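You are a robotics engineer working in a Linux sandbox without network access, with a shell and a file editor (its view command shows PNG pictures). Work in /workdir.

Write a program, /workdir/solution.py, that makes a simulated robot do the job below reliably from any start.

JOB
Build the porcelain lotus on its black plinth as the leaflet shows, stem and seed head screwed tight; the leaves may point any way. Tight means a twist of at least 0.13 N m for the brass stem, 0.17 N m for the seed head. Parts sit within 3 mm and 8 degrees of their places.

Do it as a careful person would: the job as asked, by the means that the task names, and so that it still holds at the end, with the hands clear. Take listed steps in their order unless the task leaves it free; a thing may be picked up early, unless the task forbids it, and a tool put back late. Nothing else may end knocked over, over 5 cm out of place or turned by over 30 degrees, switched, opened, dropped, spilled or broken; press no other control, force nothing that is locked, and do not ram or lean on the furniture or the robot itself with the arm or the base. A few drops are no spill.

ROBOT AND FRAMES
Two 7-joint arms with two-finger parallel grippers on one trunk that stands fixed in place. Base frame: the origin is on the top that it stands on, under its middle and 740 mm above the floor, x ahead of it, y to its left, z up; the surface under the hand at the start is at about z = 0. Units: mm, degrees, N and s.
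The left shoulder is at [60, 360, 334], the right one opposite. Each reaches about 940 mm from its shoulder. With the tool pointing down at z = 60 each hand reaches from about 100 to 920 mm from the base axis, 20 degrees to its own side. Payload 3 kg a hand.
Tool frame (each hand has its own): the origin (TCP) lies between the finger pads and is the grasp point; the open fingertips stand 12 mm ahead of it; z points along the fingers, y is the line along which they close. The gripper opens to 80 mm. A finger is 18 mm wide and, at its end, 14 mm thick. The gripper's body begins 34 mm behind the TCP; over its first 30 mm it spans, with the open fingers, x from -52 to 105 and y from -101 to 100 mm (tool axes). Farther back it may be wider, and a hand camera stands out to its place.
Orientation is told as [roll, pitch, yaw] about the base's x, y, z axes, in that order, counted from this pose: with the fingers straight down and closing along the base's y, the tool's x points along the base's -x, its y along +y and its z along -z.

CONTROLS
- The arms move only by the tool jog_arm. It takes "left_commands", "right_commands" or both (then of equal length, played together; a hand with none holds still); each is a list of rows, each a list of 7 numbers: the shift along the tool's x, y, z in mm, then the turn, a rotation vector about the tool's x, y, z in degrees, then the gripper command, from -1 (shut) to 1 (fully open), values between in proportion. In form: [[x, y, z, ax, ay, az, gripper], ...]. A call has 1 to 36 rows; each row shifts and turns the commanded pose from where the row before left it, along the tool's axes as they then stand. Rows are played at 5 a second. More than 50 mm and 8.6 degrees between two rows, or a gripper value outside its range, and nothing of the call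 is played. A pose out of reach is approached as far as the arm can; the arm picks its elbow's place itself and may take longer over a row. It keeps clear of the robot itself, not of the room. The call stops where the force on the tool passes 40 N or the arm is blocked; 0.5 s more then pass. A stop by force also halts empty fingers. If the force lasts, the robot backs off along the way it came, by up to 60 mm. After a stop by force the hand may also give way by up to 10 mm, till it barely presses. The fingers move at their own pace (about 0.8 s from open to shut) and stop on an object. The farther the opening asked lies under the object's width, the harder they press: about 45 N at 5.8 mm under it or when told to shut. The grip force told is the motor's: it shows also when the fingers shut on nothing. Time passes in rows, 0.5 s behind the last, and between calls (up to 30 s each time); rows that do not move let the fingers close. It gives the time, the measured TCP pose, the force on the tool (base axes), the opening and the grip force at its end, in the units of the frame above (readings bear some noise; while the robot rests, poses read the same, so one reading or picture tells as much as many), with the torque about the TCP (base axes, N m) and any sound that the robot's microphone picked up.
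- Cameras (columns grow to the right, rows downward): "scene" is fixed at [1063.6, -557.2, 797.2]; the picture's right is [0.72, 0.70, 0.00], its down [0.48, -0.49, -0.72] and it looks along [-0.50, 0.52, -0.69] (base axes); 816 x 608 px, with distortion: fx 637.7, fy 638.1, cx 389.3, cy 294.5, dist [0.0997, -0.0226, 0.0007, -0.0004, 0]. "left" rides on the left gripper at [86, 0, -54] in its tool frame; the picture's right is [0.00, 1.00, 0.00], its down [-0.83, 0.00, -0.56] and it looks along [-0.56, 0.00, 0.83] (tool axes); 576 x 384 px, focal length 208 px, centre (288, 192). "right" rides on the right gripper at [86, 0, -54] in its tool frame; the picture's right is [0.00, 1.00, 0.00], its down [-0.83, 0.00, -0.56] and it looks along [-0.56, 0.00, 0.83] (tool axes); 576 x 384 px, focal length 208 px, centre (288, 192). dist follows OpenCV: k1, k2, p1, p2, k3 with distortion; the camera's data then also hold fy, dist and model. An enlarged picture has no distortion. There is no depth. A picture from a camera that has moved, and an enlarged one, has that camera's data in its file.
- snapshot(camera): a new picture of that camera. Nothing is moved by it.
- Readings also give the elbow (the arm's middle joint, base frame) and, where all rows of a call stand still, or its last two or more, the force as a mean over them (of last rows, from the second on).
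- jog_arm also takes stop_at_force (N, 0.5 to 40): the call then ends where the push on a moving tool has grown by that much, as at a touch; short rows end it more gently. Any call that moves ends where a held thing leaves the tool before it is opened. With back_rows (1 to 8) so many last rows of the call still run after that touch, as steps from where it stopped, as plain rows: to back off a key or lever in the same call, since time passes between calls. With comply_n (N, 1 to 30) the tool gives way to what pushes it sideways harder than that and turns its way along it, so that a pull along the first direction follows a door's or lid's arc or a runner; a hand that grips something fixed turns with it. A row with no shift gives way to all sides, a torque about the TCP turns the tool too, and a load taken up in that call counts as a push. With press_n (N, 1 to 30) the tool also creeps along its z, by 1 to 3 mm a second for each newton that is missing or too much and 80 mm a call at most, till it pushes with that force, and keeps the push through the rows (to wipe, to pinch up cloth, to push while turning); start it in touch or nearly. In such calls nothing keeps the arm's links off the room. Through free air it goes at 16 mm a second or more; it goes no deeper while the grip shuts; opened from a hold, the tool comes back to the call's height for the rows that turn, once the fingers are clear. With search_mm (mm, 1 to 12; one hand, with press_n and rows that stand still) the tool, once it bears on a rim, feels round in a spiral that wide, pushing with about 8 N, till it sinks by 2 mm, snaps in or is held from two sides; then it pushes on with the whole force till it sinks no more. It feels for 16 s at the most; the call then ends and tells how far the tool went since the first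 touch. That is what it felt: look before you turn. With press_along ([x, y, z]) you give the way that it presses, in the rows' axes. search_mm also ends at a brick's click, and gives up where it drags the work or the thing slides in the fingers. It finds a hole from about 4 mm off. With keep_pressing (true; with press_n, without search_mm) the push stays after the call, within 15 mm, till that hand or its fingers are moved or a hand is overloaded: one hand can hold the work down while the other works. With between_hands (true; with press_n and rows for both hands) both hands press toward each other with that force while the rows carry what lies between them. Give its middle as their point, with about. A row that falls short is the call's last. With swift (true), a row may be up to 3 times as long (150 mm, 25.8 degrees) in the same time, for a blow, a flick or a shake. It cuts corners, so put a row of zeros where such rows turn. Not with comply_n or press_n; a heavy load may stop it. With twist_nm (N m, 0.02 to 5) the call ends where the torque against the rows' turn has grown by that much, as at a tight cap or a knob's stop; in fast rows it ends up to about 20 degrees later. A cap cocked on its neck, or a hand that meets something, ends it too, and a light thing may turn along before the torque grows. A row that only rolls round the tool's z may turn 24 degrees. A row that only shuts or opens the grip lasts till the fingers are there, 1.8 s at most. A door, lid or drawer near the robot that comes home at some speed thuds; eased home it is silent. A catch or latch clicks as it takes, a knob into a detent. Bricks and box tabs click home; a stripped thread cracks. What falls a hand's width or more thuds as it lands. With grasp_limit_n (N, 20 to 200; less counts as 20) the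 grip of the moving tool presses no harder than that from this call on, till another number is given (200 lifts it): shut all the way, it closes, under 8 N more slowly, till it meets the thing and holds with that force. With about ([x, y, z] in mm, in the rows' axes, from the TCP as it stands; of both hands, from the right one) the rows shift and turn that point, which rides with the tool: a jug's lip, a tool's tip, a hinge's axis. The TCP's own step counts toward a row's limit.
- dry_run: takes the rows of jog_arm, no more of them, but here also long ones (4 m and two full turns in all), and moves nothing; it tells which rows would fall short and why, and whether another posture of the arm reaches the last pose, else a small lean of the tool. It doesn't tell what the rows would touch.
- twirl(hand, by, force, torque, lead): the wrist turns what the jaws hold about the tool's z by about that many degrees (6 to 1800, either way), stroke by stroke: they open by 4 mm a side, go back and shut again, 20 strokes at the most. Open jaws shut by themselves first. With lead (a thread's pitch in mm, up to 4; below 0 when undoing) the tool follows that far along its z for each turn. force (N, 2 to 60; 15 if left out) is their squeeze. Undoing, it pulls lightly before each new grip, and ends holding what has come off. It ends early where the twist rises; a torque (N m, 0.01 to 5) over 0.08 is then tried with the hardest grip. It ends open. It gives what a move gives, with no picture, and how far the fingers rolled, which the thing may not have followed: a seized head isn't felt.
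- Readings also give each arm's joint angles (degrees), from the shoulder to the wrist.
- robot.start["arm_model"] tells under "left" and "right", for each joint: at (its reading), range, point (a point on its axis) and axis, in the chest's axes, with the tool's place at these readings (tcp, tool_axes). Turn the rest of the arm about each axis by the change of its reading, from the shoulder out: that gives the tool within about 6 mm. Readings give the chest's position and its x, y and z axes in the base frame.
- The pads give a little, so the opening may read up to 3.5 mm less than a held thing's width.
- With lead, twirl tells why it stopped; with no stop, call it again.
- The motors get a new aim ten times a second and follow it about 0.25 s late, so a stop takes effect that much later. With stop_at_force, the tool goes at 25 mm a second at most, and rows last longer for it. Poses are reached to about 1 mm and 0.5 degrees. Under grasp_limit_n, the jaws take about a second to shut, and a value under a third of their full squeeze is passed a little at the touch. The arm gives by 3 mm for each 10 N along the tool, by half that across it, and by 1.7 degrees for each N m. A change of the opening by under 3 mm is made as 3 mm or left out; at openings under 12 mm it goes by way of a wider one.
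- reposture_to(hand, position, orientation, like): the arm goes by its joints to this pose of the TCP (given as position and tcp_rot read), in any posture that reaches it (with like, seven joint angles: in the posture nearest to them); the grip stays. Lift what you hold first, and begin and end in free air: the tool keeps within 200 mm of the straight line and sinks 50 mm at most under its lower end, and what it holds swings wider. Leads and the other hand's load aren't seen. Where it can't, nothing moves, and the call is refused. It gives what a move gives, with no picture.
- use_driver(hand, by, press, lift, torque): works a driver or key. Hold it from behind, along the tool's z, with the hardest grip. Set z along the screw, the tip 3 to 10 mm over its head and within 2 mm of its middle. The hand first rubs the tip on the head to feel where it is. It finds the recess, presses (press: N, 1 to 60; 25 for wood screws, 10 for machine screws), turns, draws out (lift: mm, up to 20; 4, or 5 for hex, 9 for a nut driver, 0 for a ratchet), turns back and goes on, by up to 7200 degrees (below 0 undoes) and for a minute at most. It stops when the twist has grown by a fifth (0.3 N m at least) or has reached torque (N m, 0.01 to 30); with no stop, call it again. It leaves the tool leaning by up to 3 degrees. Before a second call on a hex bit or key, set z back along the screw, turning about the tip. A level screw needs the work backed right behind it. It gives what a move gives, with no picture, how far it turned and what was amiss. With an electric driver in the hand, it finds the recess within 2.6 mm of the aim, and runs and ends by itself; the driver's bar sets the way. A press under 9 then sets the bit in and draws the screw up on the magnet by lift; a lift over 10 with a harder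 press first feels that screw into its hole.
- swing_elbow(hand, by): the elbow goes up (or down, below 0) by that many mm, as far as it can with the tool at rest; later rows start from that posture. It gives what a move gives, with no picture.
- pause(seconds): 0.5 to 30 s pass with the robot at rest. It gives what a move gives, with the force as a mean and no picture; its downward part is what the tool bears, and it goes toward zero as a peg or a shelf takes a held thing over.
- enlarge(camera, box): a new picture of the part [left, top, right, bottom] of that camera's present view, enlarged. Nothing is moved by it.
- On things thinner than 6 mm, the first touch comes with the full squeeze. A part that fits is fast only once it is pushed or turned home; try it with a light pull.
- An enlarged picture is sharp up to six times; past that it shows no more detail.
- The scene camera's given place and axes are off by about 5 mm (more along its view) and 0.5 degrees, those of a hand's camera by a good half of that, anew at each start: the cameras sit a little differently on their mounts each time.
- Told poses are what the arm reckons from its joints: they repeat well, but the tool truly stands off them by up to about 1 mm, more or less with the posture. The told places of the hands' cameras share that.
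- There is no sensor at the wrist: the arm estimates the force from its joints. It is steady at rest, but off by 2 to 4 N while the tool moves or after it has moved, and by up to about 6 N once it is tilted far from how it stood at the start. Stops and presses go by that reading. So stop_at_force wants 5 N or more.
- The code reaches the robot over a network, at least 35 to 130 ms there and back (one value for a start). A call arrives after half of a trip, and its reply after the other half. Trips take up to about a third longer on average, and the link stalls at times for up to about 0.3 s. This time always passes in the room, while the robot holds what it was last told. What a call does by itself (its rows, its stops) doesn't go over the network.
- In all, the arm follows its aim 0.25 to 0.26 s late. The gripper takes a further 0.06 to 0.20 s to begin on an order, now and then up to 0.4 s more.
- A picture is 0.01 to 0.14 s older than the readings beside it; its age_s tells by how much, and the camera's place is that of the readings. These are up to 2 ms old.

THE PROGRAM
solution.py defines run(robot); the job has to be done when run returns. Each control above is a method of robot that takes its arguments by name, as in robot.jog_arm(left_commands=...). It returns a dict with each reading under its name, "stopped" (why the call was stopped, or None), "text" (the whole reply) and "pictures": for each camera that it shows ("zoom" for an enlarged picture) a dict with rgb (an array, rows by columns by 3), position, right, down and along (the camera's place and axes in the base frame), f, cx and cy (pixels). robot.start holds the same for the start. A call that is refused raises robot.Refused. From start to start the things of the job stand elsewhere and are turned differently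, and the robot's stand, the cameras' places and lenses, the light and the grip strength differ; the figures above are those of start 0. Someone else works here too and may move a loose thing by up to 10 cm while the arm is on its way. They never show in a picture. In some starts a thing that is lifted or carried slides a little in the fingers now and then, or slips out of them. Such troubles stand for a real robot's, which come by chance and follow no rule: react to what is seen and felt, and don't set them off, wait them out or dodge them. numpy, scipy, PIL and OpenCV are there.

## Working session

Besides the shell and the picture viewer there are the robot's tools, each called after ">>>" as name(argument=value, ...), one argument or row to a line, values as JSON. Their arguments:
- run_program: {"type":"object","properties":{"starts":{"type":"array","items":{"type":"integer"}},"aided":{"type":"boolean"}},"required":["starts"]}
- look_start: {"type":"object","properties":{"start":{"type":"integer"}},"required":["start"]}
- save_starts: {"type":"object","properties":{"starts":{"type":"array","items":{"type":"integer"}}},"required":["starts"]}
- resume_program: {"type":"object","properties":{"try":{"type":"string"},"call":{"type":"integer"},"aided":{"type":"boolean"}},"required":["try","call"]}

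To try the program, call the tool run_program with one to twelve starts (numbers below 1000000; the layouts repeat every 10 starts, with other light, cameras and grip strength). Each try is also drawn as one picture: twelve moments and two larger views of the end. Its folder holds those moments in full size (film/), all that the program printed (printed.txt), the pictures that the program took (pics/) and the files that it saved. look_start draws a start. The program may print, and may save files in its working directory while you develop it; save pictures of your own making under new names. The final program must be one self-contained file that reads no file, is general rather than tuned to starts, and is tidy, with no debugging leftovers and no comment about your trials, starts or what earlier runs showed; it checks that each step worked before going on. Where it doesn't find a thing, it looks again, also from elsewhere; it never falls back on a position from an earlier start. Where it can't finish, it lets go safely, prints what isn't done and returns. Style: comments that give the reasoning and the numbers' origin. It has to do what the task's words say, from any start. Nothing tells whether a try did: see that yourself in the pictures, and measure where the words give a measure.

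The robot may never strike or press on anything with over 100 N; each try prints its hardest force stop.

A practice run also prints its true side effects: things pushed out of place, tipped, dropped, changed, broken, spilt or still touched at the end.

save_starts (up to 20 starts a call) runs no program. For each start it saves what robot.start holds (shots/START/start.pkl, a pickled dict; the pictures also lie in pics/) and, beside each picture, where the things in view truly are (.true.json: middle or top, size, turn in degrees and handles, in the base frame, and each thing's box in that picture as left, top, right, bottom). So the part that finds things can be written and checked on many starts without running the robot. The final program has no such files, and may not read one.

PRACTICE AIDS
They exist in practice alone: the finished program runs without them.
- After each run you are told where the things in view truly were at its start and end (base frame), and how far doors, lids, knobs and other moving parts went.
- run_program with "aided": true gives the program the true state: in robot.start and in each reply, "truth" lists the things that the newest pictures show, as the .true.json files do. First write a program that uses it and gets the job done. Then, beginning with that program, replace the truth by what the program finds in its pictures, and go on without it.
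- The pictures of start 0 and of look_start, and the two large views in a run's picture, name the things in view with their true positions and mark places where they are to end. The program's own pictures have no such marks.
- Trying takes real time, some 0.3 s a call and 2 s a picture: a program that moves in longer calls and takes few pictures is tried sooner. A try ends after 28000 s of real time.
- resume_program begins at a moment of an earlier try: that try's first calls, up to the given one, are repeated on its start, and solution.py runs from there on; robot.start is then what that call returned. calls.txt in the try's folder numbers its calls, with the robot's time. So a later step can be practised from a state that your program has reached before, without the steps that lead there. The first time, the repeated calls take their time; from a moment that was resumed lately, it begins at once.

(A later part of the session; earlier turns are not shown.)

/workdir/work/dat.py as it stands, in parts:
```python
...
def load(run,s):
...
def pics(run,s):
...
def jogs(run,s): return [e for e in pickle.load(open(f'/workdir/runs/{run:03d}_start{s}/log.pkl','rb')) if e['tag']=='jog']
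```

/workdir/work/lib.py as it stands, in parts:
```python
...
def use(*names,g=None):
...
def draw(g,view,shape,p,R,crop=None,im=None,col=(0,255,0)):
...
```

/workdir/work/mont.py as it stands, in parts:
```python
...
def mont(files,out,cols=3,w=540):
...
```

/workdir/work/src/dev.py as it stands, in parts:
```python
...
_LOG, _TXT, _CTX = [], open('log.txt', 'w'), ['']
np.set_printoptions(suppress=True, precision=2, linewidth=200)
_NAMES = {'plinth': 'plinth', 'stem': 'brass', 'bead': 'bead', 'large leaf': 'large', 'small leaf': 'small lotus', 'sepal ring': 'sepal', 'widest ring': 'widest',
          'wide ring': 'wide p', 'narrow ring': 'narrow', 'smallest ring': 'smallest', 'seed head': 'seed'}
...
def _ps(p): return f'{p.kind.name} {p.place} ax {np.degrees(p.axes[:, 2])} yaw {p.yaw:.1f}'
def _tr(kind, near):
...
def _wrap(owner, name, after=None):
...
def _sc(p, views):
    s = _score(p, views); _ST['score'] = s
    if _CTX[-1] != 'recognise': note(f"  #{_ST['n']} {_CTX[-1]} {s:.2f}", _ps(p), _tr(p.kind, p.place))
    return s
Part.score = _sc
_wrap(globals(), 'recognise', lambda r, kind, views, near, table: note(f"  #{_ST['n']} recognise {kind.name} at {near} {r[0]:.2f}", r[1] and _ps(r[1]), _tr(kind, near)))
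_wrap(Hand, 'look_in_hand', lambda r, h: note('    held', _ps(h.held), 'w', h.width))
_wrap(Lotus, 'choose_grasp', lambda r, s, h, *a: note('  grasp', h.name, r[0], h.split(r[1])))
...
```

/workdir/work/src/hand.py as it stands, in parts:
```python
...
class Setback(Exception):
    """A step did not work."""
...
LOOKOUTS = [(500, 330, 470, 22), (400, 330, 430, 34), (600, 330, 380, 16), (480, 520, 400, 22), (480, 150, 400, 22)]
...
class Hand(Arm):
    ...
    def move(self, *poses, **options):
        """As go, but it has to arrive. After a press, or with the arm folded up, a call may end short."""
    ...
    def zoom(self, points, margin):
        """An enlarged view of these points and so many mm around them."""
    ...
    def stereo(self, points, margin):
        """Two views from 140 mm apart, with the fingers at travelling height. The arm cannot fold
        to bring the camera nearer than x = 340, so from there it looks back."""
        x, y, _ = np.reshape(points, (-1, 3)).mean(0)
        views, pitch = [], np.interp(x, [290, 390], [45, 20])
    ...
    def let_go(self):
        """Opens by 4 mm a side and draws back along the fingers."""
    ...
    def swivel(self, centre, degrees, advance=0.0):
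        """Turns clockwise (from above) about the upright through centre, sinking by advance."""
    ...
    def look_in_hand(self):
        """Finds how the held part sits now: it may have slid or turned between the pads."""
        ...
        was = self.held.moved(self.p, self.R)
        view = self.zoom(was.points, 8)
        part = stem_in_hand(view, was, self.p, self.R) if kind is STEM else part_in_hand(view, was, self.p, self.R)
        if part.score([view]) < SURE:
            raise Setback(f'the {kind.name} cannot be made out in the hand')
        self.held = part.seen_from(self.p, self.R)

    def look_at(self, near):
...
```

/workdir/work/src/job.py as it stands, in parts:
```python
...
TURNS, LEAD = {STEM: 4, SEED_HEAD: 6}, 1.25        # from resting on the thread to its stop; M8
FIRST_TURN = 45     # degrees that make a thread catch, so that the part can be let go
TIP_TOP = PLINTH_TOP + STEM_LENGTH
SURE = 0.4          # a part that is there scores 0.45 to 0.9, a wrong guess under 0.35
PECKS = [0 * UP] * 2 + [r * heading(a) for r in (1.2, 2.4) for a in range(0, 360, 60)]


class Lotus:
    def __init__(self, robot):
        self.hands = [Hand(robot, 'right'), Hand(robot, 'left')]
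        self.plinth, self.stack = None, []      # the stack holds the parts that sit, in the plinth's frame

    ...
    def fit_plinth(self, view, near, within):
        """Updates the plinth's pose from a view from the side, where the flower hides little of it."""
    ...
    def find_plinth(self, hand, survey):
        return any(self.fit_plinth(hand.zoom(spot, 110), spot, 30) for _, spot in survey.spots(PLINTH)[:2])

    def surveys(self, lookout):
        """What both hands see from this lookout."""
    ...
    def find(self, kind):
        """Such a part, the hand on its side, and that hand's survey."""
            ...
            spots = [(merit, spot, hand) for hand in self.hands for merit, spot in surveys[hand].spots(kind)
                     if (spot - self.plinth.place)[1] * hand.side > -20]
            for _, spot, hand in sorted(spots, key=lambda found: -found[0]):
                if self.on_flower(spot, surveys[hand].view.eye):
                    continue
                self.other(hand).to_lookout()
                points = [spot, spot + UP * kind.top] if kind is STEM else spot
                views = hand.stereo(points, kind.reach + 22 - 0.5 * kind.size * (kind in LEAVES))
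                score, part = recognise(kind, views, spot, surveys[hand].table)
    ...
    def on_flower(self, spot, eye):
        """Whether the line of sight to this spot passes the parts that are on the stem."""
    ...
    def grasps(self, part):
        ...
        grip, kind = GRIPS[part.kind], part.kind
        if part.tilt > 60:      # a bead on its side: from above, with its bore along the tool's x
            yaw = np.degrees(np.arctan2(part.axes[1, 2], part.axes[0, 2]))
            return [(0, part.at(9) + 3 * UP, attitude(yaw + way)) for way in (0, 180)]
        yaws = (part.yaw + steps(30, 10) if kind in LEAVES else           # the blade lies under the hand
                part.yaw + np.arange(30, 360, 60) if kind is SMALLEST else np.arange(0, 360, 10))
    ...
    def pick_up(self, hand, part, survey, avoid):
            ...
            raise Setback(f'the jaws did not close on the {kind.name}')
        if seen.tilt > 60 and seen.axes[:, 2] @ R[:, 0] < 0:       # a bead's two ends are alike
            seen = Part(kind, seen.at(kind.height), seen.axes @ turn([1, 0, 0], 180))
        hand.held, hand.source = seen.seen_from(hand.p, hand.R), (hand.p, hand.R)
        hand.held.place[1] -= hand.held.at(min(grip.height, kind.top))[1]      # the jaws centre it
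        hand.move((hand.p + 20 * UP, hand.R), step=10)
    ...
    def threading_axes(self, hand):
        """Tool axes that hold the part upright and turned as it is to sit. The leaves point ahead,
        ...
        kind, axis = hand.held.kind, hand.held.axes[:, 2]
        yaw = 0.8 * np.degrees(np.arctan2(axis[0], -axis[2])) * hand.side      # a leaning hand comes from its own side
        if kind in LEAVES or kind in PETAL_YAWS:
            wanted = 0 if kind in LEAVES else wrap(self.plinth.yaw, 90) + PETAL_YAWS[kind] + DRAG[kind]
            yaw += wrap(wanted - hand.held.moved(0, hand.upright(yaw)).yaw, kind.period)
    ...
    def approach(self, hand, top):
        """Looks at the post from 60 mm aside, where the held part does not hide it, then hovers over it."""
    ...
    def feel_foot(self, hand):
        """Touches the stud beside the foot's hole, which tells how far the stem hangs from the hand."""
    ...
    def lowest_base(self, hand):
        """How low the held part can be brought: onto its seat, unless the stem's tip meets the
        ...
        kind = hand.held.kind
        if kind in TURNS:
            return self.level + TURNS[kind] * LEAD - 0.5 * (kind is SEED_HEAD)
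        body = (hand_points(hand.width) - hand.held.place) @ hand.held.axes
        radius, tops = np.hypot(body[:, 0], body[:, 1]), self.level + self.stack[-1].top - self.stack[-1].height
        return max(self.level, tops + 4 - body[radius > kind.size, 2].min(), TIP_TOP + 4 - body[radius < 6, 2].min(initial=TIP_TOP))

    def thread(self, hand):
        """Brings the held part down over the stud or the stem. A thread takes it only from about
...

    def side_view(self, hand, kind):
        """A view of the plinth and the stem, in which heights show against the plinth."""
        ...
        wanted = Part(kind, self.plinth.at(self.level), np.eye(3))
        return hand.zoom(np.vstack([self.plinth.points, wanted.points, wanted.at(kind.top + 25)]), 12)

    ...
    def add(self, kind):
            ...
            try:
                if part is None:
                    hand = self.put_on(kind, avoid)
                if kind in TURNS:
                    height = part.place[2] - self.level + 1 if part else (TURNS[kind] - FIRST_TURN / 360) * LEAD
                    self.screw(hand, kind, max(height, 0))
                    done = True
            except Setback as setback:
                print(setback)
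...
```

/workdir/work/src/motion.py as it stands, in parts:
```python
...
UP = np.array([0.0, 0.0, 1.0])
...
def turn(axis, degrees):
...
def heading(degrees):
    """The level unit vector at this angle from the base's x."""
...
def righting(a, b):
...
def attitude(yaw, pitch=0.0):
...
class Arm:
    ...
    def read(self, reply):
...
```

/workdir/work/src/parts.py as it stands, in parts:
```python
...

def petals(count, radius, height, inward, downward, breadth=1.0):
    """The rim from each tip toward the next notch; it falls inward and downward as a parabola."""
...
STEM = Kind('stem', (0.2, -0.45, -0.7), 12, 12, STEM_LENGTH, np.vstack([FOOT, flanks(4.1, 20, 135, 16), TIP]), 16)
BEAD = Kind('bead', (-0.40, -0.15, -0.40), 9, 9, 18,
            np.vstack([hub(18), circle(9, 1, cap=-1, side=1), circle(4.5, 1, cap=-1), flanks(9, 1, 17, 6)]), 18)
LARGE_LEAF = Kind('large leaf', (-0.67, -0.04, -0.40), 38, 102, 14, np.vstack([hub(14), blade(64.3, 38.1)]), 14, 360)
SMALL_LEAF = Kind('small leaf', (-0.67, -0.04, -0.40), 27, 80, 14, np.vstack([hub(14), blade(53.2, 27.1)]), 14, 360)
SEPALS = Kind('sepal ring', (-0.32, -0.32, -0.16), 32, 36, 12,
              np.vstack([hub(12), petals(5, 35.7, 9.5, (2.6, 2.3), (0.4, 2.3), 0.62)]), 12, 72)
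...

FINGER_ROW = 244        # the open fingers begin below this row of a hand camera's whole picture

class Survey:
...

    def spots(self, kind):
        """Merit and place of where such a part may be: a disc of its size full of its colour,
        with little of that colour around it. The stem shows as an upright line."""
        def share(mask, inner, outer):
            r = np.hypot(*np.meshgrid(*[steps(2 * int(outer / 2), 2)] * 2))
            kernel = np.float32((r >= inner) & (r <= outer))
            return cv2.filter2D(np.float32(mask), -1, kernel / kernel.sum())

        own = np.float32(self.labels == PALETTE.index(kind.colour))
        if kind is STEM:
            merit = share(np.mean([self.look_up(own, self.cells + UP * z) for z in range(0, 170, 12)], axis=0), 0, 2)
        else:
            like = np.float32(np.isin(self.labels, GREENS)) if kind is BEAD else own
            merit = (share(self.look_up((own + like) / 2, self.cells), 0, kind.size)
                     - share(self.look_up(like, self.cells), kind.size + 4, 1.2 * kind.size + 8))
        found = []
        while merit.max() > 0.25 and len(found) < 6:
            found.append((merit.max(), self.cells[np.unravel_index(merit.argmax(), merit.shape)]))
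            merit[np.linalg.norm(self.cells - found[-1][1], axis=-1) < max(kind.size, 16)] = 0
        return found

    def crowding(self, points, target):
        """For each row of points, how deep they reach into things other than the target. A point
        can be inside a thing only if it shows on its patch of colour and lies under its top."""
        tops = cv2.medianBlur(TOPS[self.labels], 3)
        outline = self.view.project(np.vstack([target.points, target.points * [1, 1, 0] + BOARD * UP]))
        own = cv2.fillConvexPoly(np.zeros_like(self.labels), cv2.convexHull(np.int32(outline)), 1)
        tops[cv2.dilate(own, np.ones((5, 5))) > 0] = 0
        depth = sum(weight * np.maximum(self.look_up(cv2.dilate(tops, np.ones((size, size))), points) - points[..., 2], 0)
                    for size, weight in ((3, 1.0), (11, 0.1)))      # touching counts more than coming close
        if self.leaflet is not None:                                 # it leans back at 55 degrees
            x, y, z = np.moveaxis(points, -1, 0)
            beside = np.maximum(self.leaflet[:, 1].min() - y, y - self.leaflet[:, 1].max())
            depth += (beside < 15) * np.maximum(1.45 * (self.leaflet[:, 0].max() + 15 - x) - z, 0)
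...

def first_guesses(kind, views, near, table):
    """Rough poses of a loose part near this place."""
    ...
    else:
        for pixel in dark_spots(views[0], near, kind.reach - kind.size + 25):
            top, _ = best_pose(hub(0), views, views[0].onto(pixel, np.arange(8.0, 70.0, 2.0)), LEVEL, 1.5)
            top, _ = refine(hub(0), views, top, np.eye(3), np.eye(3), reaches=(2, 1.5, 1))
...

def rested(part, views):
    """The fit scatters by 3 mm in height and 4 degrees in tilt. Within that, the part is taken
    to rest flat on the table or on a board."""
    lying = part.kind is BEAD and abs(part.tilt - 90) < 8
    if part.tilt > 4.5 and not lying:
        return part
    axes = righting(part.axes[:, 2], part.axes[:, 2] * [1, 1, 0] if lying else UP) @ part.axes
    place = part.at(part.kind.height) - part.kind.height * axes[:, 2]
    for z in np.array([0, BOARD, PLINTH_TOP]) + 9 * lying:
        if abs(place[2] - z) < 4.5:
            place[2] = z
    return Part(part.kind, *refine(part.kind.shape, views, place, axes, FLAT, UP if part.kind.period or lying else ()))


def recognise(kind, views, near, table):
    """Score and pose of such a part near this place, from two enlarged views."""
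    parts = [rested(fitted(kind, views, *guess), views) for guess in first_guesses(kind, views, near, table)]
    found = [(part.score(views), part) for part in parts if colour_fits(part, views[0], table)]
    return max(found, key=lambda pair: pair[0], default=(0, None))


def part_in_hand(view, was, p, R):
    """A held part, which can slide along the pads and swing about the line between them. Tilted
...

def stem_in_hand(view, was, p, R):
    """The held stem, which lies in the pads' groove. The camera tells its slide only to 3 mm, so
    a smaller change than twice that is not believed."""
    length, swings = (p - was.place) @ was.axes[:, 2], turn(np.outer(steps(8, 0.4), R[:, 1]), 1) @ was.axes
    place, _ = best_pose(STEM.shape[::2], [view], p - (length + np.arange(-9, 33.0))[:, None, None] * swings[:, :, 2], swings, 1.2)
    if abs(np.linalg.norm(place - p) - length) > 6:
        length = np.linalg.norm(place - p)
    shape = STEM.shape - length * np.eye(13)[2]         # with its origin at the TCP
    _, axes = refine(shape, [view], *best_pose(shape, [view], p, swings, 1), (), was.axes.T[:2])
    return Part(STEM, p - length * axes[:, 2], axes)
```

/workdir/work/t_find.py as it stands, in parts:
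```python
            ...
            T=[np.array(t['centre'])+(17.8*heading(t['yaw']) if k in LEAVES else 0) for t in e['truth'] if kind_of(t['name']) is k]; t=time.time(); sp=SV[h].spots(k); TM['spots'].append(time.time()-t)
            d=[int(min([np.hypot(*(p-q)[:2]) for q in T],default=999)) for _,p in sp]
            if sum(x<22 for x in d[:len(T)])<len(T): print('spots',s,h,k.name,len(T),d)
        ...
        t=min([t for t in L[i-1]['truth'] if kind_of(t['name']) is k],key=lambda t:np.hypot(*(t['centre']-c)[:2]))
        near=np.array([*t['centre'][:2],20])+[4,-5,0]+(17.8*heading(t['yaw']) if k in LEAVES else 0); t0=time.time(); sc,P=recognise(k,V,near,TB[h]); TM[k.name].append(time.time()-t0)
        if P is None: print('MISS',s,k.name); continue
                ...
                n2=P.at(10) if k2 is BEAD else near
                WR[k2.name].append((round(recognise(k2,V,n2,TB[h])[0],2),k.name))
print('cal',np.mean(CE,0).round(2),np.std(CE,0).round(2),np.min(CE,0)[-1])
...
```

View /workdir/work/a.png

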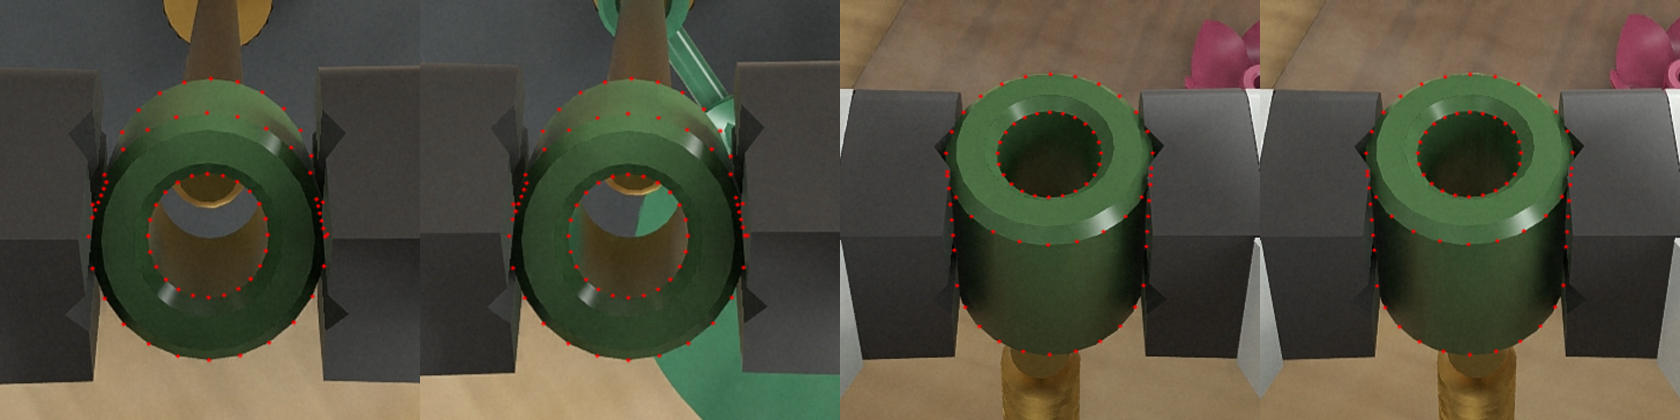

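```bash
cd /workdir/work; cp -r src src_v2; python3 - <<'E'
import re
def sub(path, a, b, n=1):
    s=open(path).read()
    assert s.count(a)>=1, (path, a[:60])
    open(path,'w').write(s.replace(a,b) if n==0 else s.replace(a,b,n))
P='src/parts.py'
sub(P,'''def petals(count''','''def barrel(height):
    """A hub that stands free, so that its whole outside shows."""
    return np.vstack([hub(height), circle(9, 1, cap=-1, side=1), circle(4.5, 1, cap=-1), flanks(9, 1, height - 1, 6)])


def petals(count''')
sub(P,'''BEAD = Kind('bead', (-0.40, -0.15, -0.40), 9, 9, 18,
            np.vstack([hub(18), circle(9, 1, cap=-1, side=1), circle(4.5, 1, cap=-1), flanks(9, 1, 17, 6)]), 18)
''','''BEAD = Kind('bead', (-0.40, -0.15, -0.40), 9, 9, 18, barrel(18), 18)
''')
sub(P,'''SEPALS = Kind(''','''LEAF_HUB = Kind("leaf's hub", LARGE_LEAF.colour, 9, 9, 14, barrel(14), 14)
SEPALS = Kind(''')
s=open(P).read()
a=s.index('    def spots(self, kind):'); b=s.index('    def crowding(')
s=s[:a]+'''    def spots(self, kind):
        """Merit and place of where such a part may be: a disc of its size full of its colour,
        with little of that colour around it."""
        if kind is STEM:
            return self.rods()
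        own = np.float32(self.labels == PALETTE.index(kind.colour))
        like = np.float32(np.isin(self.labels, GREENS)) if kind is BEAD else own
        merit = (share(self.look_up((own + like) / 2, self.cells), 0, kind.size)
                 - share(self.look_up(like, self.cells), kind.size + 4, 1.2 * kind.size + 8))
        return [(merit[at], self.cells[at][None]) for at in self.peaks(merit, max(kind.size, 16))]

    def rods(self):
        """Merit and ends of thin brass lines as long as the stem, upright or lying."""
        own = np.float32(self.labels == PALETTE.index(STEM.colour))
        lines = [(70 * UP, UP)] + [(-8 * UP, heading(a)) for a in range(0, 180, 6)]        # middle, direction
        filled = [np.mean([self.look_up(own, self.cells + middle + t * way) for t in steps(84, 21)], axis=0)
                  for middle, way in lines]
        merits = np.array([share(line, 0, 2) - share(line, 12, 16) for line in filled])
        merits[0] *= 1.3        # seen from aside, an upright line also passes for a lying one
        found = []
        for at in self.peaks(merits.max(0), 60):
            middle, way = lines[merits[:, at[0], at[1]].argmax()]
            found.append((merits.max(0)[at], self.cells[at] + middle + np.outer([-90, 90], way)))
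        return found

    def peaks(self, merit, apart):
        merit, found = merit.copy(), []
        while merit.max() > 0.25 and len(found) < 5:
            found.append(np.unravel_index(merit.argmax(), merit.shape))
            merit[np.linalg.norm(self.cells - self.cells[found[-1]], axis=-1) < apart] = 0
        return found

'''+s[b:]
s=s.replace('''FINGER_ROW = 244 ''','''def share(mask, inner, outer):
    """How much of the ring between these radii (mm) is filled, on a map of 2 mm cells."""
    r = np.hypot(*np.meshgrid(*[steps(2 * int(outer / 2), 2)] * 2))
    kernel = np.float32((r >= inner) & (r <= outer))
    return cv2.filter2D(np.float32(mask), -1, kernel / kernel.sum())


FINGER_ROW = 244 ''')
a=s.index('def first_guesses('); b=s.index('    else:\n        for pixel in dark_spots')
s=s[:a]+'''def first_guesses(kind, views, spot, table):
    """Rough poses of a loose part near this spot."""
    near = spot.mean(0)
    if kind is STEM and np.ptp(spot[:, 2]) > 0:
        places = near * [1, 1, 0] + grid(steps(18, 1.5), steps(18, 1.5), [0, BOARD, PLINTH_TOP])
        yield best_pose(kind.shape, views, places, LEVEL, 1)
    elif kind is STEM:
        for foot, tip in (spot, spot[::-1]):
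            axes, turns = righting(UP, tip - foot), righting(UP, tip - foot) @ leanings(12, 3)
            middles = near + grid(steps(6, 3), steps(6, 3), steps(24, 4)) @ axes.T
            yield best_pose(kind.shape[::2], views, middles[:, None] - 90 * turns[:, :, 2], turns, 2)
    elif kind is SEED_HEAD:
        places = patch_middle(kind, views, near, table) - 24 * UP + grid(steps(3, 1), steps(3, 1), steps(6, 3))
        place, _ = best_pose(POD, views, places, LEVEL, 1)
        yield best_pose(kind.shape, views, place, spins(kind.period, 5), 1)
    elif kind is BEAD:      # lying, it looks square from above, so several directions have to compete
        middles = patch_middle(kind, views, near, table) * [1, 1, 0] + grid(steps(3, 1), steps(3, 1), [9, BOARD + 9])
        for turns in [LEVEL] + np.split(spins(180, 7.5) @ turn([0, 1, 0], 90), 4):
            yield best_pose(kind.shape, views, middles[:, None] - 9 * turns[:, :, 2], turns, 1)
'''+s[b:]
a=s.index('def rested('); b=s.index('def part_in_hand(')
s=s[:a]+'''def rested(part, views):
    """The free fit scatters by 3 mm in height and some degrees in tilt. So the part is taken to
    stand or lie flat on the table or on a board, unless that fits clearly worse."""
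    kind, lying = part.kind, part.tilt > 45
    axes = righting(part.axes[:, 2], part.axes[:, 2] * [1, 1, 0] if lying else UP) @ part.axes
    place = part.at(kind.height) - kind.height * axes[:, 2]
    for z in np.array([0, BOARD, PLINTH_TOP]) + kind.size * lying:
        if abs(place[2] - z) < 4.5:
            place[2] = z
    flat = Part(kind, *refine(kind.shape, views, place, axes, FLAT, UP if kind.period or lying else ()))
    return flat if flat.score(views) > part.score(views) - 0.05 else part


def recognise(kind, views, spot, table):
    """Score and pose of such a part near this spot, from two enlarged views."""
    parts = [rested(fitted(kind, views, *guess), views) for guess in first_guesses(kind, views, spot, table)]
    found = [(part.score(views), part) for part in parts if colour_fits(part, views[0], table)]
    return max(found, key=lambda pair: pair[0], default=(0, None))


'''+s[b:]
a=s.index('def stem_in_hand(')
s=s[:a]+'''def stem_in_hand(view, was, p, R):
    """The held stem. Along the fingers it lies in the pads' groove; across them it may lie anywhere.
    The camera tells its slide only to 3 mm, so a smaller change than twice that is not believed."""
    length, swings = (p - was.place) @ was.axes[:, 2], turn(np.outer(steps(8, 0.4), R[:, 1]), 1) @ was.axes
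    across = abs(was.axes[:, 2] @ R[:, 2]) < 0.5
    pivot = was.at(length) if across else p
    places = pivot - (length + np.arange(-9, 33.0))[:, None, None] * swings[:, :, 2]
    slid = np.linalg.norm(best_pose(STEM.shape[::2], [view], places, swings, 1.2)[0] - pivot)
    length = slid if abs(slid - length) > 6 else length
    shape = STEM.shape - length * np.eye(13)[2]         # with its origin between the pads
    pivots = pivot + np.outer(steps(4 * across, 1), R[:, 2])[:, None]
    pivot, axes = refine(shape, [view], *best_pose(shape, [view], pivots, swings, 1), R[:, 2] if across else (), was.axes.T[:2])
    return Part(STEM, pivot - length * axes[:, 2], axes)
'''
open(P,'w').write(s)

H='src/hand.py'
sub(H,'''        view = self.zoom(was.points, 8)
        part = stem_in_hand''','''        was.kind = LEAF_HUB if kind in LEAVES else kind     # the palm hides the blade
        view = self.zoom(was.points, 8)
        part = stem_in_hand''')
sub(H,'''        self.held = part.seen_from(self.p, self.R)
''','''        self.held = Part(kind, part.place, part.axes).seen_from(self.p, self.R)
''')
sub(H,'''        x, y, _ = np.reshape(points, (-1, 3)).mean(0)''','''        x, y, _ = points.mean(0)''')

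J='src/job.py'
sub(J,'''PECKS = [0 * UP] * 2 + [r * heading(a) for r in (1.2, 2.4) for a in range(0, 360, 60)]
''','''SHOULDER = TIP_TOP - 13.5       # where the thread ends and the full rod begins
PECKS = [0.75 * np.sqrt(k) * heading(137.5 * k) for k in range(20)]     # a sunflower's spiral, 1.3 mm apart
''')
sub(J,"self.plinth, self.stack = None, []      # the stack holds the parts that sit, in the plinth's frame","self.plinth, self.stack = None, []      # the stack lists the kinds of the parts that sit")
sub(J,"self.fit_plinth(hand.zoom(spot, 110), spot, 30) for _, spot in","self.fit_plinth(hand.zoom(spot, 110), spot[0], 30) for _, spot in")
sub(J,'''                     if (spot - self.plinth.place)[1] * hand.side > -20]''','''                     if (spot.mean(0) - self.plinth.place)[1] * hand.side > -20]''')
sub(J,"self.on_flower(spot, surveys","self.on_flower(spot[0], surveys")
sub(J,'''                points = [spot, spot + UP * kind.top] if kind is STEM else spot
                views = hand.stereo(points, kind''','''                views = hand.stereo(spot, kind''')
sub(J,'''        if part.tilt > 60:      # a bead on its side: from above, with its bore along the tool's x
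            yaw = np.degrees(np.arctan2(part.axes[1, 2], part.axes[0, 2]))
            return [(0, part.at(9) + 3 * UP, attitude(yaw + way)) for way in (0, 180)]
''','''        if part.tilt > 60:      # on its side: from above, with its top toward the camera
            R = attitude(np.degrees(np.arctan2(-part.axes[1, 2], -part.axes[0, 2])))
            if kind is BEAD:
                return [(0, part.at(9) + 3 * UP, turn(UP, way) @ R) for way in (0, 180)]
            R = righting(R[:, 0], part.axes[:, 2]) @ R
            return [(abs(length - 95), part.at(length) - 4 * R[:, 2], R) for length in (95, 80, 110)]
''')
sub(J,'''        if seen.tilt > 60 and seen.axes''','''        if kind is BEAD and seen.tilt > 60 and seen.axes''')
sub(J,'''hand.held.place[1] -= hand.held.at(min(grip.height, kind.top))[1]      # the jaws centre it''','''hand.held.place[1] -= hand.held.at(-hand.held.place @ hand.held.axes[:, 2])[1]      # the jaws centre it''')
sub(J,'''        yaw = 0.8 * np.degrees(np.arctan2(axis[0], -axis[2])) * hand.side      # a leaning hand comes from its own side
''','''        yaw = 0.8 * np.degrees(np.arctan2(axis[0], -axis[2])) * hand.side      # a leaning hand comes from its own side
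        yaw += FIRST_TURN / 2 * (kind in TURNS)
''')
sub(J,'''        radius, tops = np.hypot(body[:, 0], body[:, 1]), self.level + self.stack[-1].top - self.stack[-1].height
''','''        radius, below = np.hypot(body[:, 0], body[:, 1]), self.stack[-1]
        tops = self.level + (below.top - below.height) * (below is not STEM)
''')
s=open(J).read()
a=s.index('    def thread(self, hand):'); b=s.index('    def side_view(')
s=s[:a]+'''    def peck(self, hand, p, R, ledge, spread):
        """Lowers the held part, whose underside is at z = 0 for the TCP place p, past this ledge.
        Where it catches there, it is lifted and tried again in a spiral. Tells whether it went by."""
        lowest, above = self.lowest_base(hand), ledge + 4
        for offset in spread * np.array(PECKS):
            hand.settle(p + offset + above * UP, R)
            hand.go((p + offset + (lowest - 3 * (hand.held.kind in TURNS)) * UP, R), stop_at_force=7)
            base = hand.p[2] - p[2]
            if base < max((ledge + lowest) / 2, ledge - 7):
                return base < SHOULDER - 7 or lowest > SHOULDER or self.peck(hand, p + offset, R, SHOULDER, 0.45)
            above = base + 3
            hand.move((hand.p + 3 * UP, R))
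        return False

    def thread(self, hand):
        """Brings the held part down over the stud or the stem. These take it only from about 1 mm
        off, and the stem's shoulder from half that."""
        kind = hand.held.kind
        top = TIP_TOP if self.stack else STUD_TOP
        for _ in range(3):
            self.approach(hand, top)
            if kind is STEM:
                self.feel_foot(hand)
            hand.look_in_hand()
            R = self.threading_axes(hand)
            p = self.plinth.place - R @ hand.held.place
            if self.peck(hand, p, R, top, 1):
                return
            hand.move((hand.p * [1, 1, 0] + (p[2] + top + 12) * UP, R), step=10)
        raise Setback(f'the {kind.name} does not go on')

    def put_on(self, hand, part, survey, avoid):
        kind = part.kind
        self.pick_up(hand, part, survey, avoid)
        self.thread(hand)
        if kind in TURNS:
            self.plinth.place = hand.held.moved(hand.p, hand.R).place * [1, 1, 0]
            hand.swivel(self.plinth.place, FIRST_TURN, FIRST_TURN * LEAD / 360)
        hand.let_go()

'''+s[b:]
s=s.replace("wanted.points, wanted.at(kind.top + 25)]), 12)","wanted.points, self.plinth.at(TIP_TOP + 25)]), 12)")
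a=s.index('            try:\n                if part is None:'); b=s.index('                if kind in TURNS:\n                    height =')
s=s[:a]+'''            try:
                if part is None:
                    hand, *found = self.find(kind)
                    self.put_on(hand, *found, avoid)
                elif kind not in TURNS:     # it hangs on the stem
                    self.put_on(hand, part, self.surveys(LOOKOUTS[0])[hand], avoid)
'''+s[b:]
open(J,'w').write(s)
D='src/dev.py'
sub(D,'''recognise {kind.name} at {near} {r[0]:.2f}", r[1] and _ps(r[1]), _tr(kind, near))''','''recognise {kind.name} at {near.mean(0)} {r[0]:.2f}", r[1] and _ps(r[1]), _tr(kind, near.mean(0)))''')
sub(D,"if _CTX[-1] != 'recognise':","if _CTX[-1] not in ('recognise', 'part_in_hand'):")
sub(D,"_wrap(Hand, 'look_in_hand'","_wrap(globals(), 'part_in_hand')\n_wrap(Hand, 'look_in_hand'")
sub(D,"_NAMES = {","_NAMES = {\"leaf's hub\": 'leaf', ")
sub('t_find.py',"np.hypot(*(p-q)[:2])","np.hypot(*(p[0]-q)[:2])")
sub('t_find.py',"recognise(k,V,near,TB[h])","recognise(k,V,np.array([near,near+180*UP] if k is STEM else [near]),TB[h])")
sub('t_find.py',"recognise(k2,V,n2,TB[h])","recognise(k2,V,np.array([n2,n2+180*UP] if k2 is STEM else [n2]),TB[h])")
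E
./build.sh; python3 t_find.py
cat > t_ly.py <<'E'
from lib import *
import time
use('motion','vision','parts')
np.set_printoptions(suppress=True,precision=1,linewidth=200)
P=pics(18,40)
for n in (2,3,22,23,37,52,69,70):
    e=P[n]; s=Survey(View(e['pic'],e['mount'])); t=time.time()
    print(n,[(round(float(m),2),p.round().astype(int).tolist()) for m,p in s.spots(STEM)][:3],round(time.time()-t,2))
    if n==69: sp=s.spots(STEM)[0][1]; tb=s.table
for n in (72,74,80,90):
    V=[View(e['pic'],e['mount']) for e in P[n:n+2]]; t=time.time(); sc,p=recognise(STEM,V,sp,tb); print(n,sc,p.at(90),p.tilt,np.degrees(np.arctan2(p.axes[1,2],p.axes[0,2])),time.time()-t)
P=pics(18,43); e=P[70]; s=Survey(View(e['pic'],e['mount']))
for n,k,near in ((73,BEAD,[586,-436,20]),(81,BEAD,[586,-436,20]),(55,SMALL_LEAF,[514,-335,20]),(63,SMALL_LEAF,[514,-335,20])):
    V=[View(e['pic'],e['mount']) for e in P[n:n+2]]; sc,p=recognise(k,V,np.array([near],float),s.table); print(n,sc,p.place,np.degrees(p.axes[:,2]))
E
python3 t_ly.py
```

```text
1307 ../../solution.py
spots 20 right bead 3 [4, 3, 66, 83, 102]
spots 21 right small leaf 1 [91, 4, 105, 119]
spots 22 right small leaf 1 [91, 2, 105, 119]
23 bead 90 [-0.98 -3.07  2.68  0.   -6.23  0.51]
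spots 25 right bead 3 [2, 1, 67, 2, 84]
26 bead 0 [-1.45 -1.04  3.28  0.    0.38  0.77]
27 bead 90 [-0.44 -0.2  -0.    0.    0.    0.47]
spots 28 left seed head 1 []
spots 28 right bead 3 [2, 2, 78, 82, 8]
28 bead 90 [-0.62  0.55  4.29  0.    5.69  0.54]
spots 29 right bead 3 [1, 3, 81, 77, 137]
cal [ 0.06 -0.06  0.03 -0.04 -0.02  0.01  0.9 ] [0.3  0.16 0.07 0.1  0.13 0.07 0.01] 0.8819894692290217
extra plinth 1; extra widest ring 2; extra wide ring 0; extra narrow ring 1; extra smallest ring 0; extra seed head 0; extra stem 4; extra bead 2; extra large leaf 2; extra small leaf 4; extra sepal ring 0; 
stem           10 mean [ 0.03 -0.38 -0.19  0.    0.03  0.66] max [1.2 1.8 1.1 0.  0.3] min sc 0.6 wrong [(0.25, 'widest ring')]
bead           30 mean [ 0.18 -0.21  0.34  0.   -0.01  0.72] max [1.4 3.1 4.3 0.  6.2] min sc 0.47 wrong [(0.78, 'stem')]
large leaf     10 mean [ 0.12 -0.01 -0.   -0.4   0.    0.77] max [1.6 1.1 0.  0.6 0. ] min sc 0.75 wrong [(0.0, 'widest ring')]
small leaf     10 mean [ 0.16 -0.13 -0.   -0.44  0.    0.76] max [1.8 1.3 0.  0.6 0. ] min sc 0.75 wrong [(0.52, 'large leaf')]
sepal ring     10 mean [-0.15 -0.53 -0.    0.01  0.    0.78] max [1.8 1.7 0.  0.5 0. ] min sc 0.75 wrong [(0.0, 'widest ring')]
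widest ring    10 mean [ 0.45 -0.08 -0.26 -0.27 -0.1   0.85] max [1.2 1.1 0.7 1.4 1.1] min sc 0.81 wrong [(0.0, 'wide ring')]
wide ring      10 mean [ 0.62  0.09 -0.5  -0.04  0.    0.87] max [1.7 1.4 0.5 0.6 0. ] min sc 0.82 wrong [(0.0, 'widest ring')]
narrow ring    10 mean [ 0.55 -0.04  0.07 -0.07 -0.03  0.82] max [1.9 1.4 0.7 0.4 0.3] min sc 0.79 wrong [(0.0, 'widest ring')]
smallest ring  10 mean [ 0.57 -0.1  -0.   -0.22  0.    0.81] max [1.6 1.6 0.  0.8 0. ] min sc 0.78 wrong [(0.0, 'widest ring')]
seed head      10 mean [ 0.45 -0.14  0.5  -0.03  0.16  0.77] max [1.7 1.4 1.9 0.5 0.8] min sc 0.67 wrong [(0.0, 'widest ring')]
{'cal': 0.19, 'survey': 0.02, 'spots': 1.49, 'stem': 0.19, 'bead': 0.25, 'large leaf': 0.3, 'small leaf': 0.26, 'sepal ring': 0.21, 'widest ring': 0.24, 'wide ring': 0.27, 'narrow ring': 0.28, 'smallest ring': 0.24, 'seed head': 0.11}
2 [(1.03, [[404, -239, 0], [404, -239, 180]]), (0.5, [[358, -199, 0], [358, -199, 180]]), (0.35, [[198, -623, 12], [378, -623, 12]])] 1.1
3 [(0.46, [[214, 707, 12], [394, 707, 12]]), (0.45, [[448, 727, 0], [448, 727, 180]]), (0.39, [[276, 707, 12], [456, 707, 12]])] 1.13
22 [(0.68, [[568, -144, 12], [404, -71, 12]]), (0.59, [[626, -170, 12], [462, -97, 12]]), (0.41, [[502, -114, 12], [338, -41, 12]])] 1.11
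23 [(0.43, [[246, 706, 12], [426, 706, 12]]), (0.42, [[448, 726, 0], [448, 726, 180]]), (0.39, [[522, -124, 12], [358, -51, 12]])] 1.13
37 [(0.43, [[100, -700, 12], [280, -700, 12]]), (0.43, [[512, -118, 12], [348, -45, 12]]), (0.42, [[280, -700, 12], [460, -700, 12]])] 1.15
52 [(0.7, [[588, -154, 12], [424, -81, 12]]), (0.49, [[646, -180, 12], [482, -107, 12]]), (0.44, [[518, -122, 12], [354, -49, 12]])] 1.17
69 [(0.65, [[586, -150, 12], [422, -77, 12]]), (0.44, [[644, -176, 12], [480, -103, 12]]), (0.42, [[500, 166, 12], [680, 166, 12]])] 1.26
70 [(0.76, [[584, -152, 12], [420, -79, 12]]), (0.55, [[646, -178, 12], [482, -105, 12]]), (0.47, [[524, -126, 12], [360, -53, 12]])] 1.21
72 0.4531026617791175 [ 503.3 -113.8    5.7] 99.74454900630802 -25.517714197191154 1.3538932800292969
74 0.44862368186228874 [ 507.8 -113.6   12. ] 89.9999999999427 -23.3241140247138 1.3828179836273193
80 0.32441037458266064 [ 507.3 -113.3   12. ] 90.00000000005744 -21.624723357841766 1.3018193244934082
90 0.2956308349505841 [ 508.5 -114.4   12. ] 90.0000000000575 -22.65912489453218 1.3026418685913086
73 0.4278747475233457 [ 577.8 -438.5    9. ] [57.3 -0.4  0. ]
81 0.5241052150524166 [ 578.3 -438.6   10.6] [57.1  0.5  5.3]
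55 0.6792057023145801 [ 510.3 -283.8   10. ] [-0.  -0.  57.3]
63 0.7689324248388334 [ 511.2 -283.6   10. ] [-0.  -0.  57.3]
```

```bash
cd /workdir/work; cat > t_bd.py <<'E'
from lib import *
use('motion','vision','parts')
np.set_printoptions(suppress=True,precision=2)
P=pics(18,43); ims=[]; e=P[70]; s=Survey(View(e['pic'],e['mount']))
V=[View(e['pic'],e['mount']) for e in P[73:75]]
near=np.array([[586,-436,20.]])
print(patch_middle(BEAD,V,near[0],s.table))
for g in first_guesses(BEAD,V,near,s.table):
    f=fitted(BEAD,V,*g); r=rested(f,V); print(g[0],np.degrees(g[1][:,2]),'|',f.at(9),np.degrees(f.axes[:,2]),round(f.score(V),2),'|',round(r.score(V),2))
ax=turn(UP,91)@turn([0,1,0],90); t=fitted(BEAD,V,np.array([587.5,-447.6,9]),ax); print(t.at(9),np.degrees(t.axes[:,2]),t.score(V))
sc,p=recognise(BEAD,V,near,s.table)
for q in (p,t):
  for v in V: ims.append(draw(globals(),v,BEAD.shape,q.place,q.axes,crop=2,col=(0,0,255)))
mont(ims,'a.png',4,400)
E
python3 t_bd.py
```

```text
[ 587.41 -437.48   12.08]
[ 586.41 -437.48    0.  ] [ 0.   0.  57.3] | [ 586.7  -437.69    9.92] [-4.74 -0.19 57.1 ] 0.33 | 0.3
[ 577.41 -438.48    9.  ] [57.3  0.   0. ] | [ 586.25 -438.55   11.34] [57.11 -0.74  4.6 ] 0.46 | 0.43
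[ 586.23 -447.4     9.  ] [ 7.48 56.81  0.  ] | [ 587.79 -438.57    8.11] [ 6.73 56.65 -5.32] 0.44 | 0.42
[ 588.58 -447.4     9.  ] [-7.48 56.81  0.  ] | [ 587.89 -438.57    8.56] [-5.21 56.94 -3.69] 0.43 | 0.42
[ 594.33 -438.65   19.  ] [-56.81   7.48   0.  ] | [ 585.93 -437.53   16.21] [-57.09   3.11  -3.76] 0.41 | 0.38
[ 587.58 -438.54    7.73] [-1.24 57.15 -3.89] 0.40992657971196944
```

View /workdir/work/a.png

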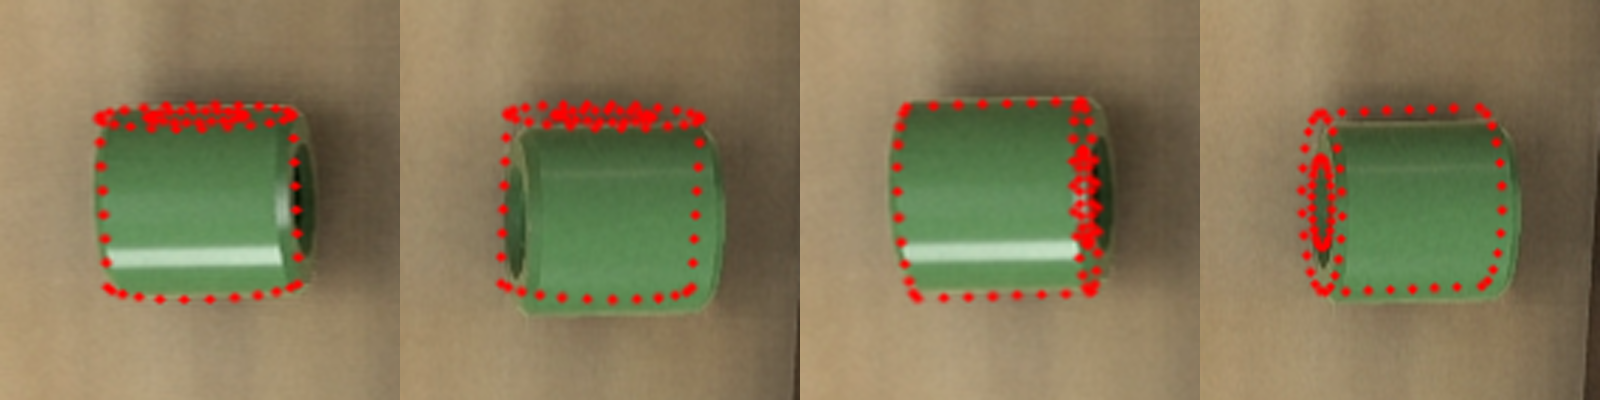

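```bash
cd /workdir/work; cat > t_age.py <<'E'
from lib import *
from scipy.spatial.transform import Rotation
np.set_printoptions(suppress=True,precision=2,linewidth=200)
L=pickle.load(open('/workdir/runs/018_start43/log.pkl','rb'))
last={}; k=0
for e in L:
    if e['tag']=='jog': last[e['hand']]=e
    elif e['hand'] in last and e['n'] in (5,6,7,8,9,25,26,27,29,55,56,73,74,75,81,82,89,90):
        j=last[e['hand']]; h=e['hand']; R=Rotation.from_euler('xyz',j['r'][h+'_tcp_rot'],degrees=True).as_matrix()@np.diag([-1,1,-1])
        print(e['n'],e['ctx'][-12:],'dt',round(e['clock']-j['clock'],2),'age',e['pic'].get('age_s'),'creep',e['p']-j['r'][h+'_position'],Rotation.from_matrix(e['R']@R.T).as_rotvec(degrees=True),'rows',len(j['rows']),np.array(j['rows'])[-1,:6])
print(e['pic'].keys() if 'pic' in e else '')
E
python3 t_age.py
```

```text
5 find dt 0.0 age 0.042 creep [-0.02  0.15  0.08] [0.01 0.09 0.02] rows 5 [18.54  4.83 31.97  0.01 -0.39 -0.04]
6 find dt 0.0 age 0.038 creep [-0.11  0.03  0.05] [ 0.02  0.01 -0.01] rows 4 [ 0.06 35.21  0.1  -0.04 -0.02 -0.02]
7 pick_up dt 0.0 age 0.048 creep [-0.09  0.66  0.02] [-0.03 -0.02  0.09] rows 1 [ 0.14  0.99 30.5  -0.2   0.1   0.1 ]
8 look_in_hand dt 0.0 age 0.027 creep [ 0.03  0.12 -0.14] [ 0.05 -0.04  0.01] rows 6 [-22.89  37.06   0.04   0.03  -0.03   0.06]
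9 h/sight_post dt 0.0 age 0.044 creep [-0.34  0.37 -0.5 ] [0.02 0.03 0.1 ] rows 2 [ 0.69  0.15 23.6   0.07 -0.03  0.04]
25 find dt 0.0 age 0.033 creep [-0.04  0.23 -0.05] [0. 0. 0.] rows 4 [ 2.89 10.45 32.9  -0.02 -0.48 -0.08]
26 find dt 0.0 age 0.046 creep [-0.38  0.19  0.12] [0.05 0.03 0.01] rows 4 [-0.13 34.82 -0.21 -0.02 -0.03  0.05]
27 pick_up dt 0.0 age 0.023 creep [ 0.2   0.54 -0.1 ] [ 0.04 -0.01 -0.01] rows 5 [-23.17   0.04  27.93   0.07  -0.    -0.02]
29 h/sight_post dt 0.0 age 0.043 creep [-0.13  0.3  -0.07] [ 0.07  0.02 -0.01] rows 1 [-9.28 -0.61 11.45 -0.05 -0.24  0.08]
55 find dt 0.0 age 0.038 creep [-0.22  0.29 -0.47] [0.   0.03 0.08] rows 4 [-2.77 16.13 30.67 -0.11 -0.52 -0.  ]
56 find dt 0.0 age 0.042 creep [-0.14  0.28  0.08] [ 0.06 -0.01 -0.01] rows 4 [  0.11 -35.16  -0.26   0.    -0.01  -0.  ]
73 find dt 0.0 age 0.046 creep [-0.08  0.19 -0.44] [0.01 0.08 0.05] rows 3 [-26.18 -12.1   32.22   0.02  -0.69   0.02]
74 find dt 0.0 age 0.051 creep [ 0.02  0.21 -0.11] [ 0.09 -0.   -0.02] rows 4 [ -0.11 -34.78   0.03  -0.07  -0.07  -0.01]
75 pick_up dt 0.0 age 0.048 creep [-0.15  1.06 -0.23] [0.03 0.05 0.11] rows 5 [-0.06  0.32 36.54 -0.02  0.02 -0.04]
81 find dt 0.0 age 0.042 creep [0.12 0.09 0.02] [ 0.07 -0.07  0.07] rows 3 [-26.02 -11.98  32.16   0.13  -0.61  -0.12]
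82 find dt 0.0 age 0.039 creep [-0.23  0.73 -0.06] [0.02 0.03 0.09] rows 4 [ -0.12 -34.88  -0.09  -0.03  -0.03  -0.  ]
89 find dt 0.0 age 0.056 creep [-0.02  0.11 -0.2 ] [0.02 0.04 0.07] rows 3 [-26.04 -11.89  32.1    0.05  -0.64  -0.1 ]
90 find dt 0.0 age 0.036 creep [-0.35  0.33 -0.28] [-0.03  0.04 -0.04] rows 4 [ -0.06 -35.21  -0.04  -0.    -0.06   0.02]
dict_keys(['position', 'right', 'down', 'along', 'f', 'cx', 'cy', 'age_s', 'png'])
```

```bash
cd /workdir/work; cat > t_set2.py <<'E'
from lib import *
from scipy.spatial.transform import Rotation
np.set_printoptions(suppress=True,precision=2,linewidth=200)
X=[];Y=[];XR=[];YR=[]
def pose(e):
    h=e['hand']; return np.array(e['r'][h+'_position']),Rotation.from_euler('xyz',e['r'][h+'_tcp_rot'],degrees=True).as_matrix()@np.diag([-1,1,-1])
for run,s in ((18,43),(18,40)):
    J=jogs(run,s)
    for a,b,c in zip(J,J[1:],J[2:]):
        if not(a['hand']==b['hand']==c['hand']) or b['r']['stopped'] or c['r']['stopped'] or c['clock']-b['clock']>1.0: continue
        rc=np.array(c['rows']).sum(0); rb=np.array(b['rows']).sum(0)
        if len(c['rows'])==1 and 0<np.linalg.norm(rc[:3])<2:
            (pa,Ra),(pb,Rb),(pc,Rc)=pose(a),pose(b),pose(c)
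            print('prev cmd',Ra@rb[:3],'err',-Rb@rc[:3],'-> err',pc-pb-Rb@rc[:3],'| rot err',-Rb@rc[3:6],'->',Rotation.from_matrix(Rc@Rb.T).as_rotvec(degrees=True)-Rb@rc[3:6]) if len(X)<14 else 0
            X.append(Rb@rc[:3]); Y.append(pc-pb); XR.append(Rb@rc[3:6]); YR.append(Rotation.from_matrix(Rc@Rb.T).as_rotvec(degrees=True))
for X,Y in ((X,Y),(XR,YR)):
    X,Y=np.array(X),np.array(Y); g=(X*Y).sum(0)/(X*X).sum(0); print(len(X),'gain',g,'res',(Y-g*X).std(0),'err before',X.std(0),'after',(Y-X).std(0))
E
python3 t_set2.py
```

```text
prev cmd [-0.47 -0.06 -2.2 ] err [ 0.27 -0.04  0.5 ] -> err [ 0.27 -0.04  0.5 ] | rot err [-0.2 -0.1  0.1] -> [-0.2 -0.1  0.1]
prev cmd [-0.27  0.04 -0.5 ] err [ 0.27 -0.04  0.5 ] -> err [ 0.57  0.06 -0.7 ] | rot err [-0.2 -0.1  0.1] -> [0.2 0.2 0.1]
prev cmd [ 2.21  0.53 -5.09] err [ 0.32 -0.33  0.58] -> err [-0.08 -0.03 -0.32] | rot err [-0.3  -0.2   0.17] -> [0.1  0.1  0.17]
prev cmd [ 0.26 -0.25 -5.36] err [ 0.01  0.23 -0.62] -> err [-0.19  0.23  0.18] | rot err [ 0.2   0.1  -0.17] -> [-0.2  -0.3  -0.27]
prev cmd [ -0.37  -0.73 -75.06] err [ 0.75  0.57 -1.08] -> err [0.05 0.07 0.12] | rot err [ 0.18 -0.21 -0.3 ] -> [-0.06  0.23  0.2 ]
prev cmd [0. 0. 0.] err [ 0.02 -0.09 -0.27] -> err [ 0.12  0.01 -0.07] | rot err [-0.19  0.2   0.41] -> [-0.19  0.2  -0.09]
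prev cmd [0. 0. 0.] err [ 0.46 -0.11  0.01] -> err [-0.14  0.69  0.11] | rot err [-0.13  0.11  0.07] -> [ 0.12 -0.34 -0.33]
prev cmd [-0.46  0.11 -0.01] err [-0.51  0.41  0.41] -> err [-0.01 -0.59 -0.39] | rot err [ 0.19 -0.23 -0.2 ] -> [-0.05  0.22 -0.2 ]
prev cmd [ 0.51 -0.41 -0.41] err [-0.01 -0.59 -0.39] -> err [0.69 0.21 0.41] | rot err [-0.05  0.22 -0.2 ] -> [ 0.19 -0.23  0.3 ]
prev cmd [0. 0. 0.] err [ 0.56  0.3  -0.35] -> err [-0.44 -0.2  -0.15] | rot err [ 0.09 -0.14  0.28] -> [ 0.09 -0.14 -0.22]
prev cmd [-0.56 -0.3   0.35] err [-0.94 -0.44  0.05] -> err [-0.14  0.26  0.25] | rot err [ 0.14 -0.01 -0.1 ] -> [ 0.14 -0.01 -0.1 ]
prev cmd [0. 0. 0.] err [ 0.86  0.26 -0.27] -> err [-0.04 -0.24 -0.07] | rot err [-0.11 -0.18  0.04] -> [ 0.02  0.45 -0.36]
prev cmd [-0.86 -0.26  0.27] err [-0.25 -0.27  0.28] -> err [-0.25  0.83 -0.22] | rot err [ 0.05  0.56 -0.2 ] -> [-0.08 -0.06  0.1 ]
prev cmd [ 0.25  0.27 -0.28] err [-0.25  0.83 -0.22] -> err [0.75 0.03 0.58] | rot err [-0.08 -0.06  0.1 ] -> [-0.08 -0.06  0.1 ]
51 gain [1.31 1.47 1.51] res [0.4  0.37 0.41] err before [0.58 0.42 0.53] after [0.45 0.42 0.48]
51 gain [1.22 1.34 1.25] res [0.14 0.19 0.18] err before [0.15 0.22 0.21] after [0.15 0.21 0.18]
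```

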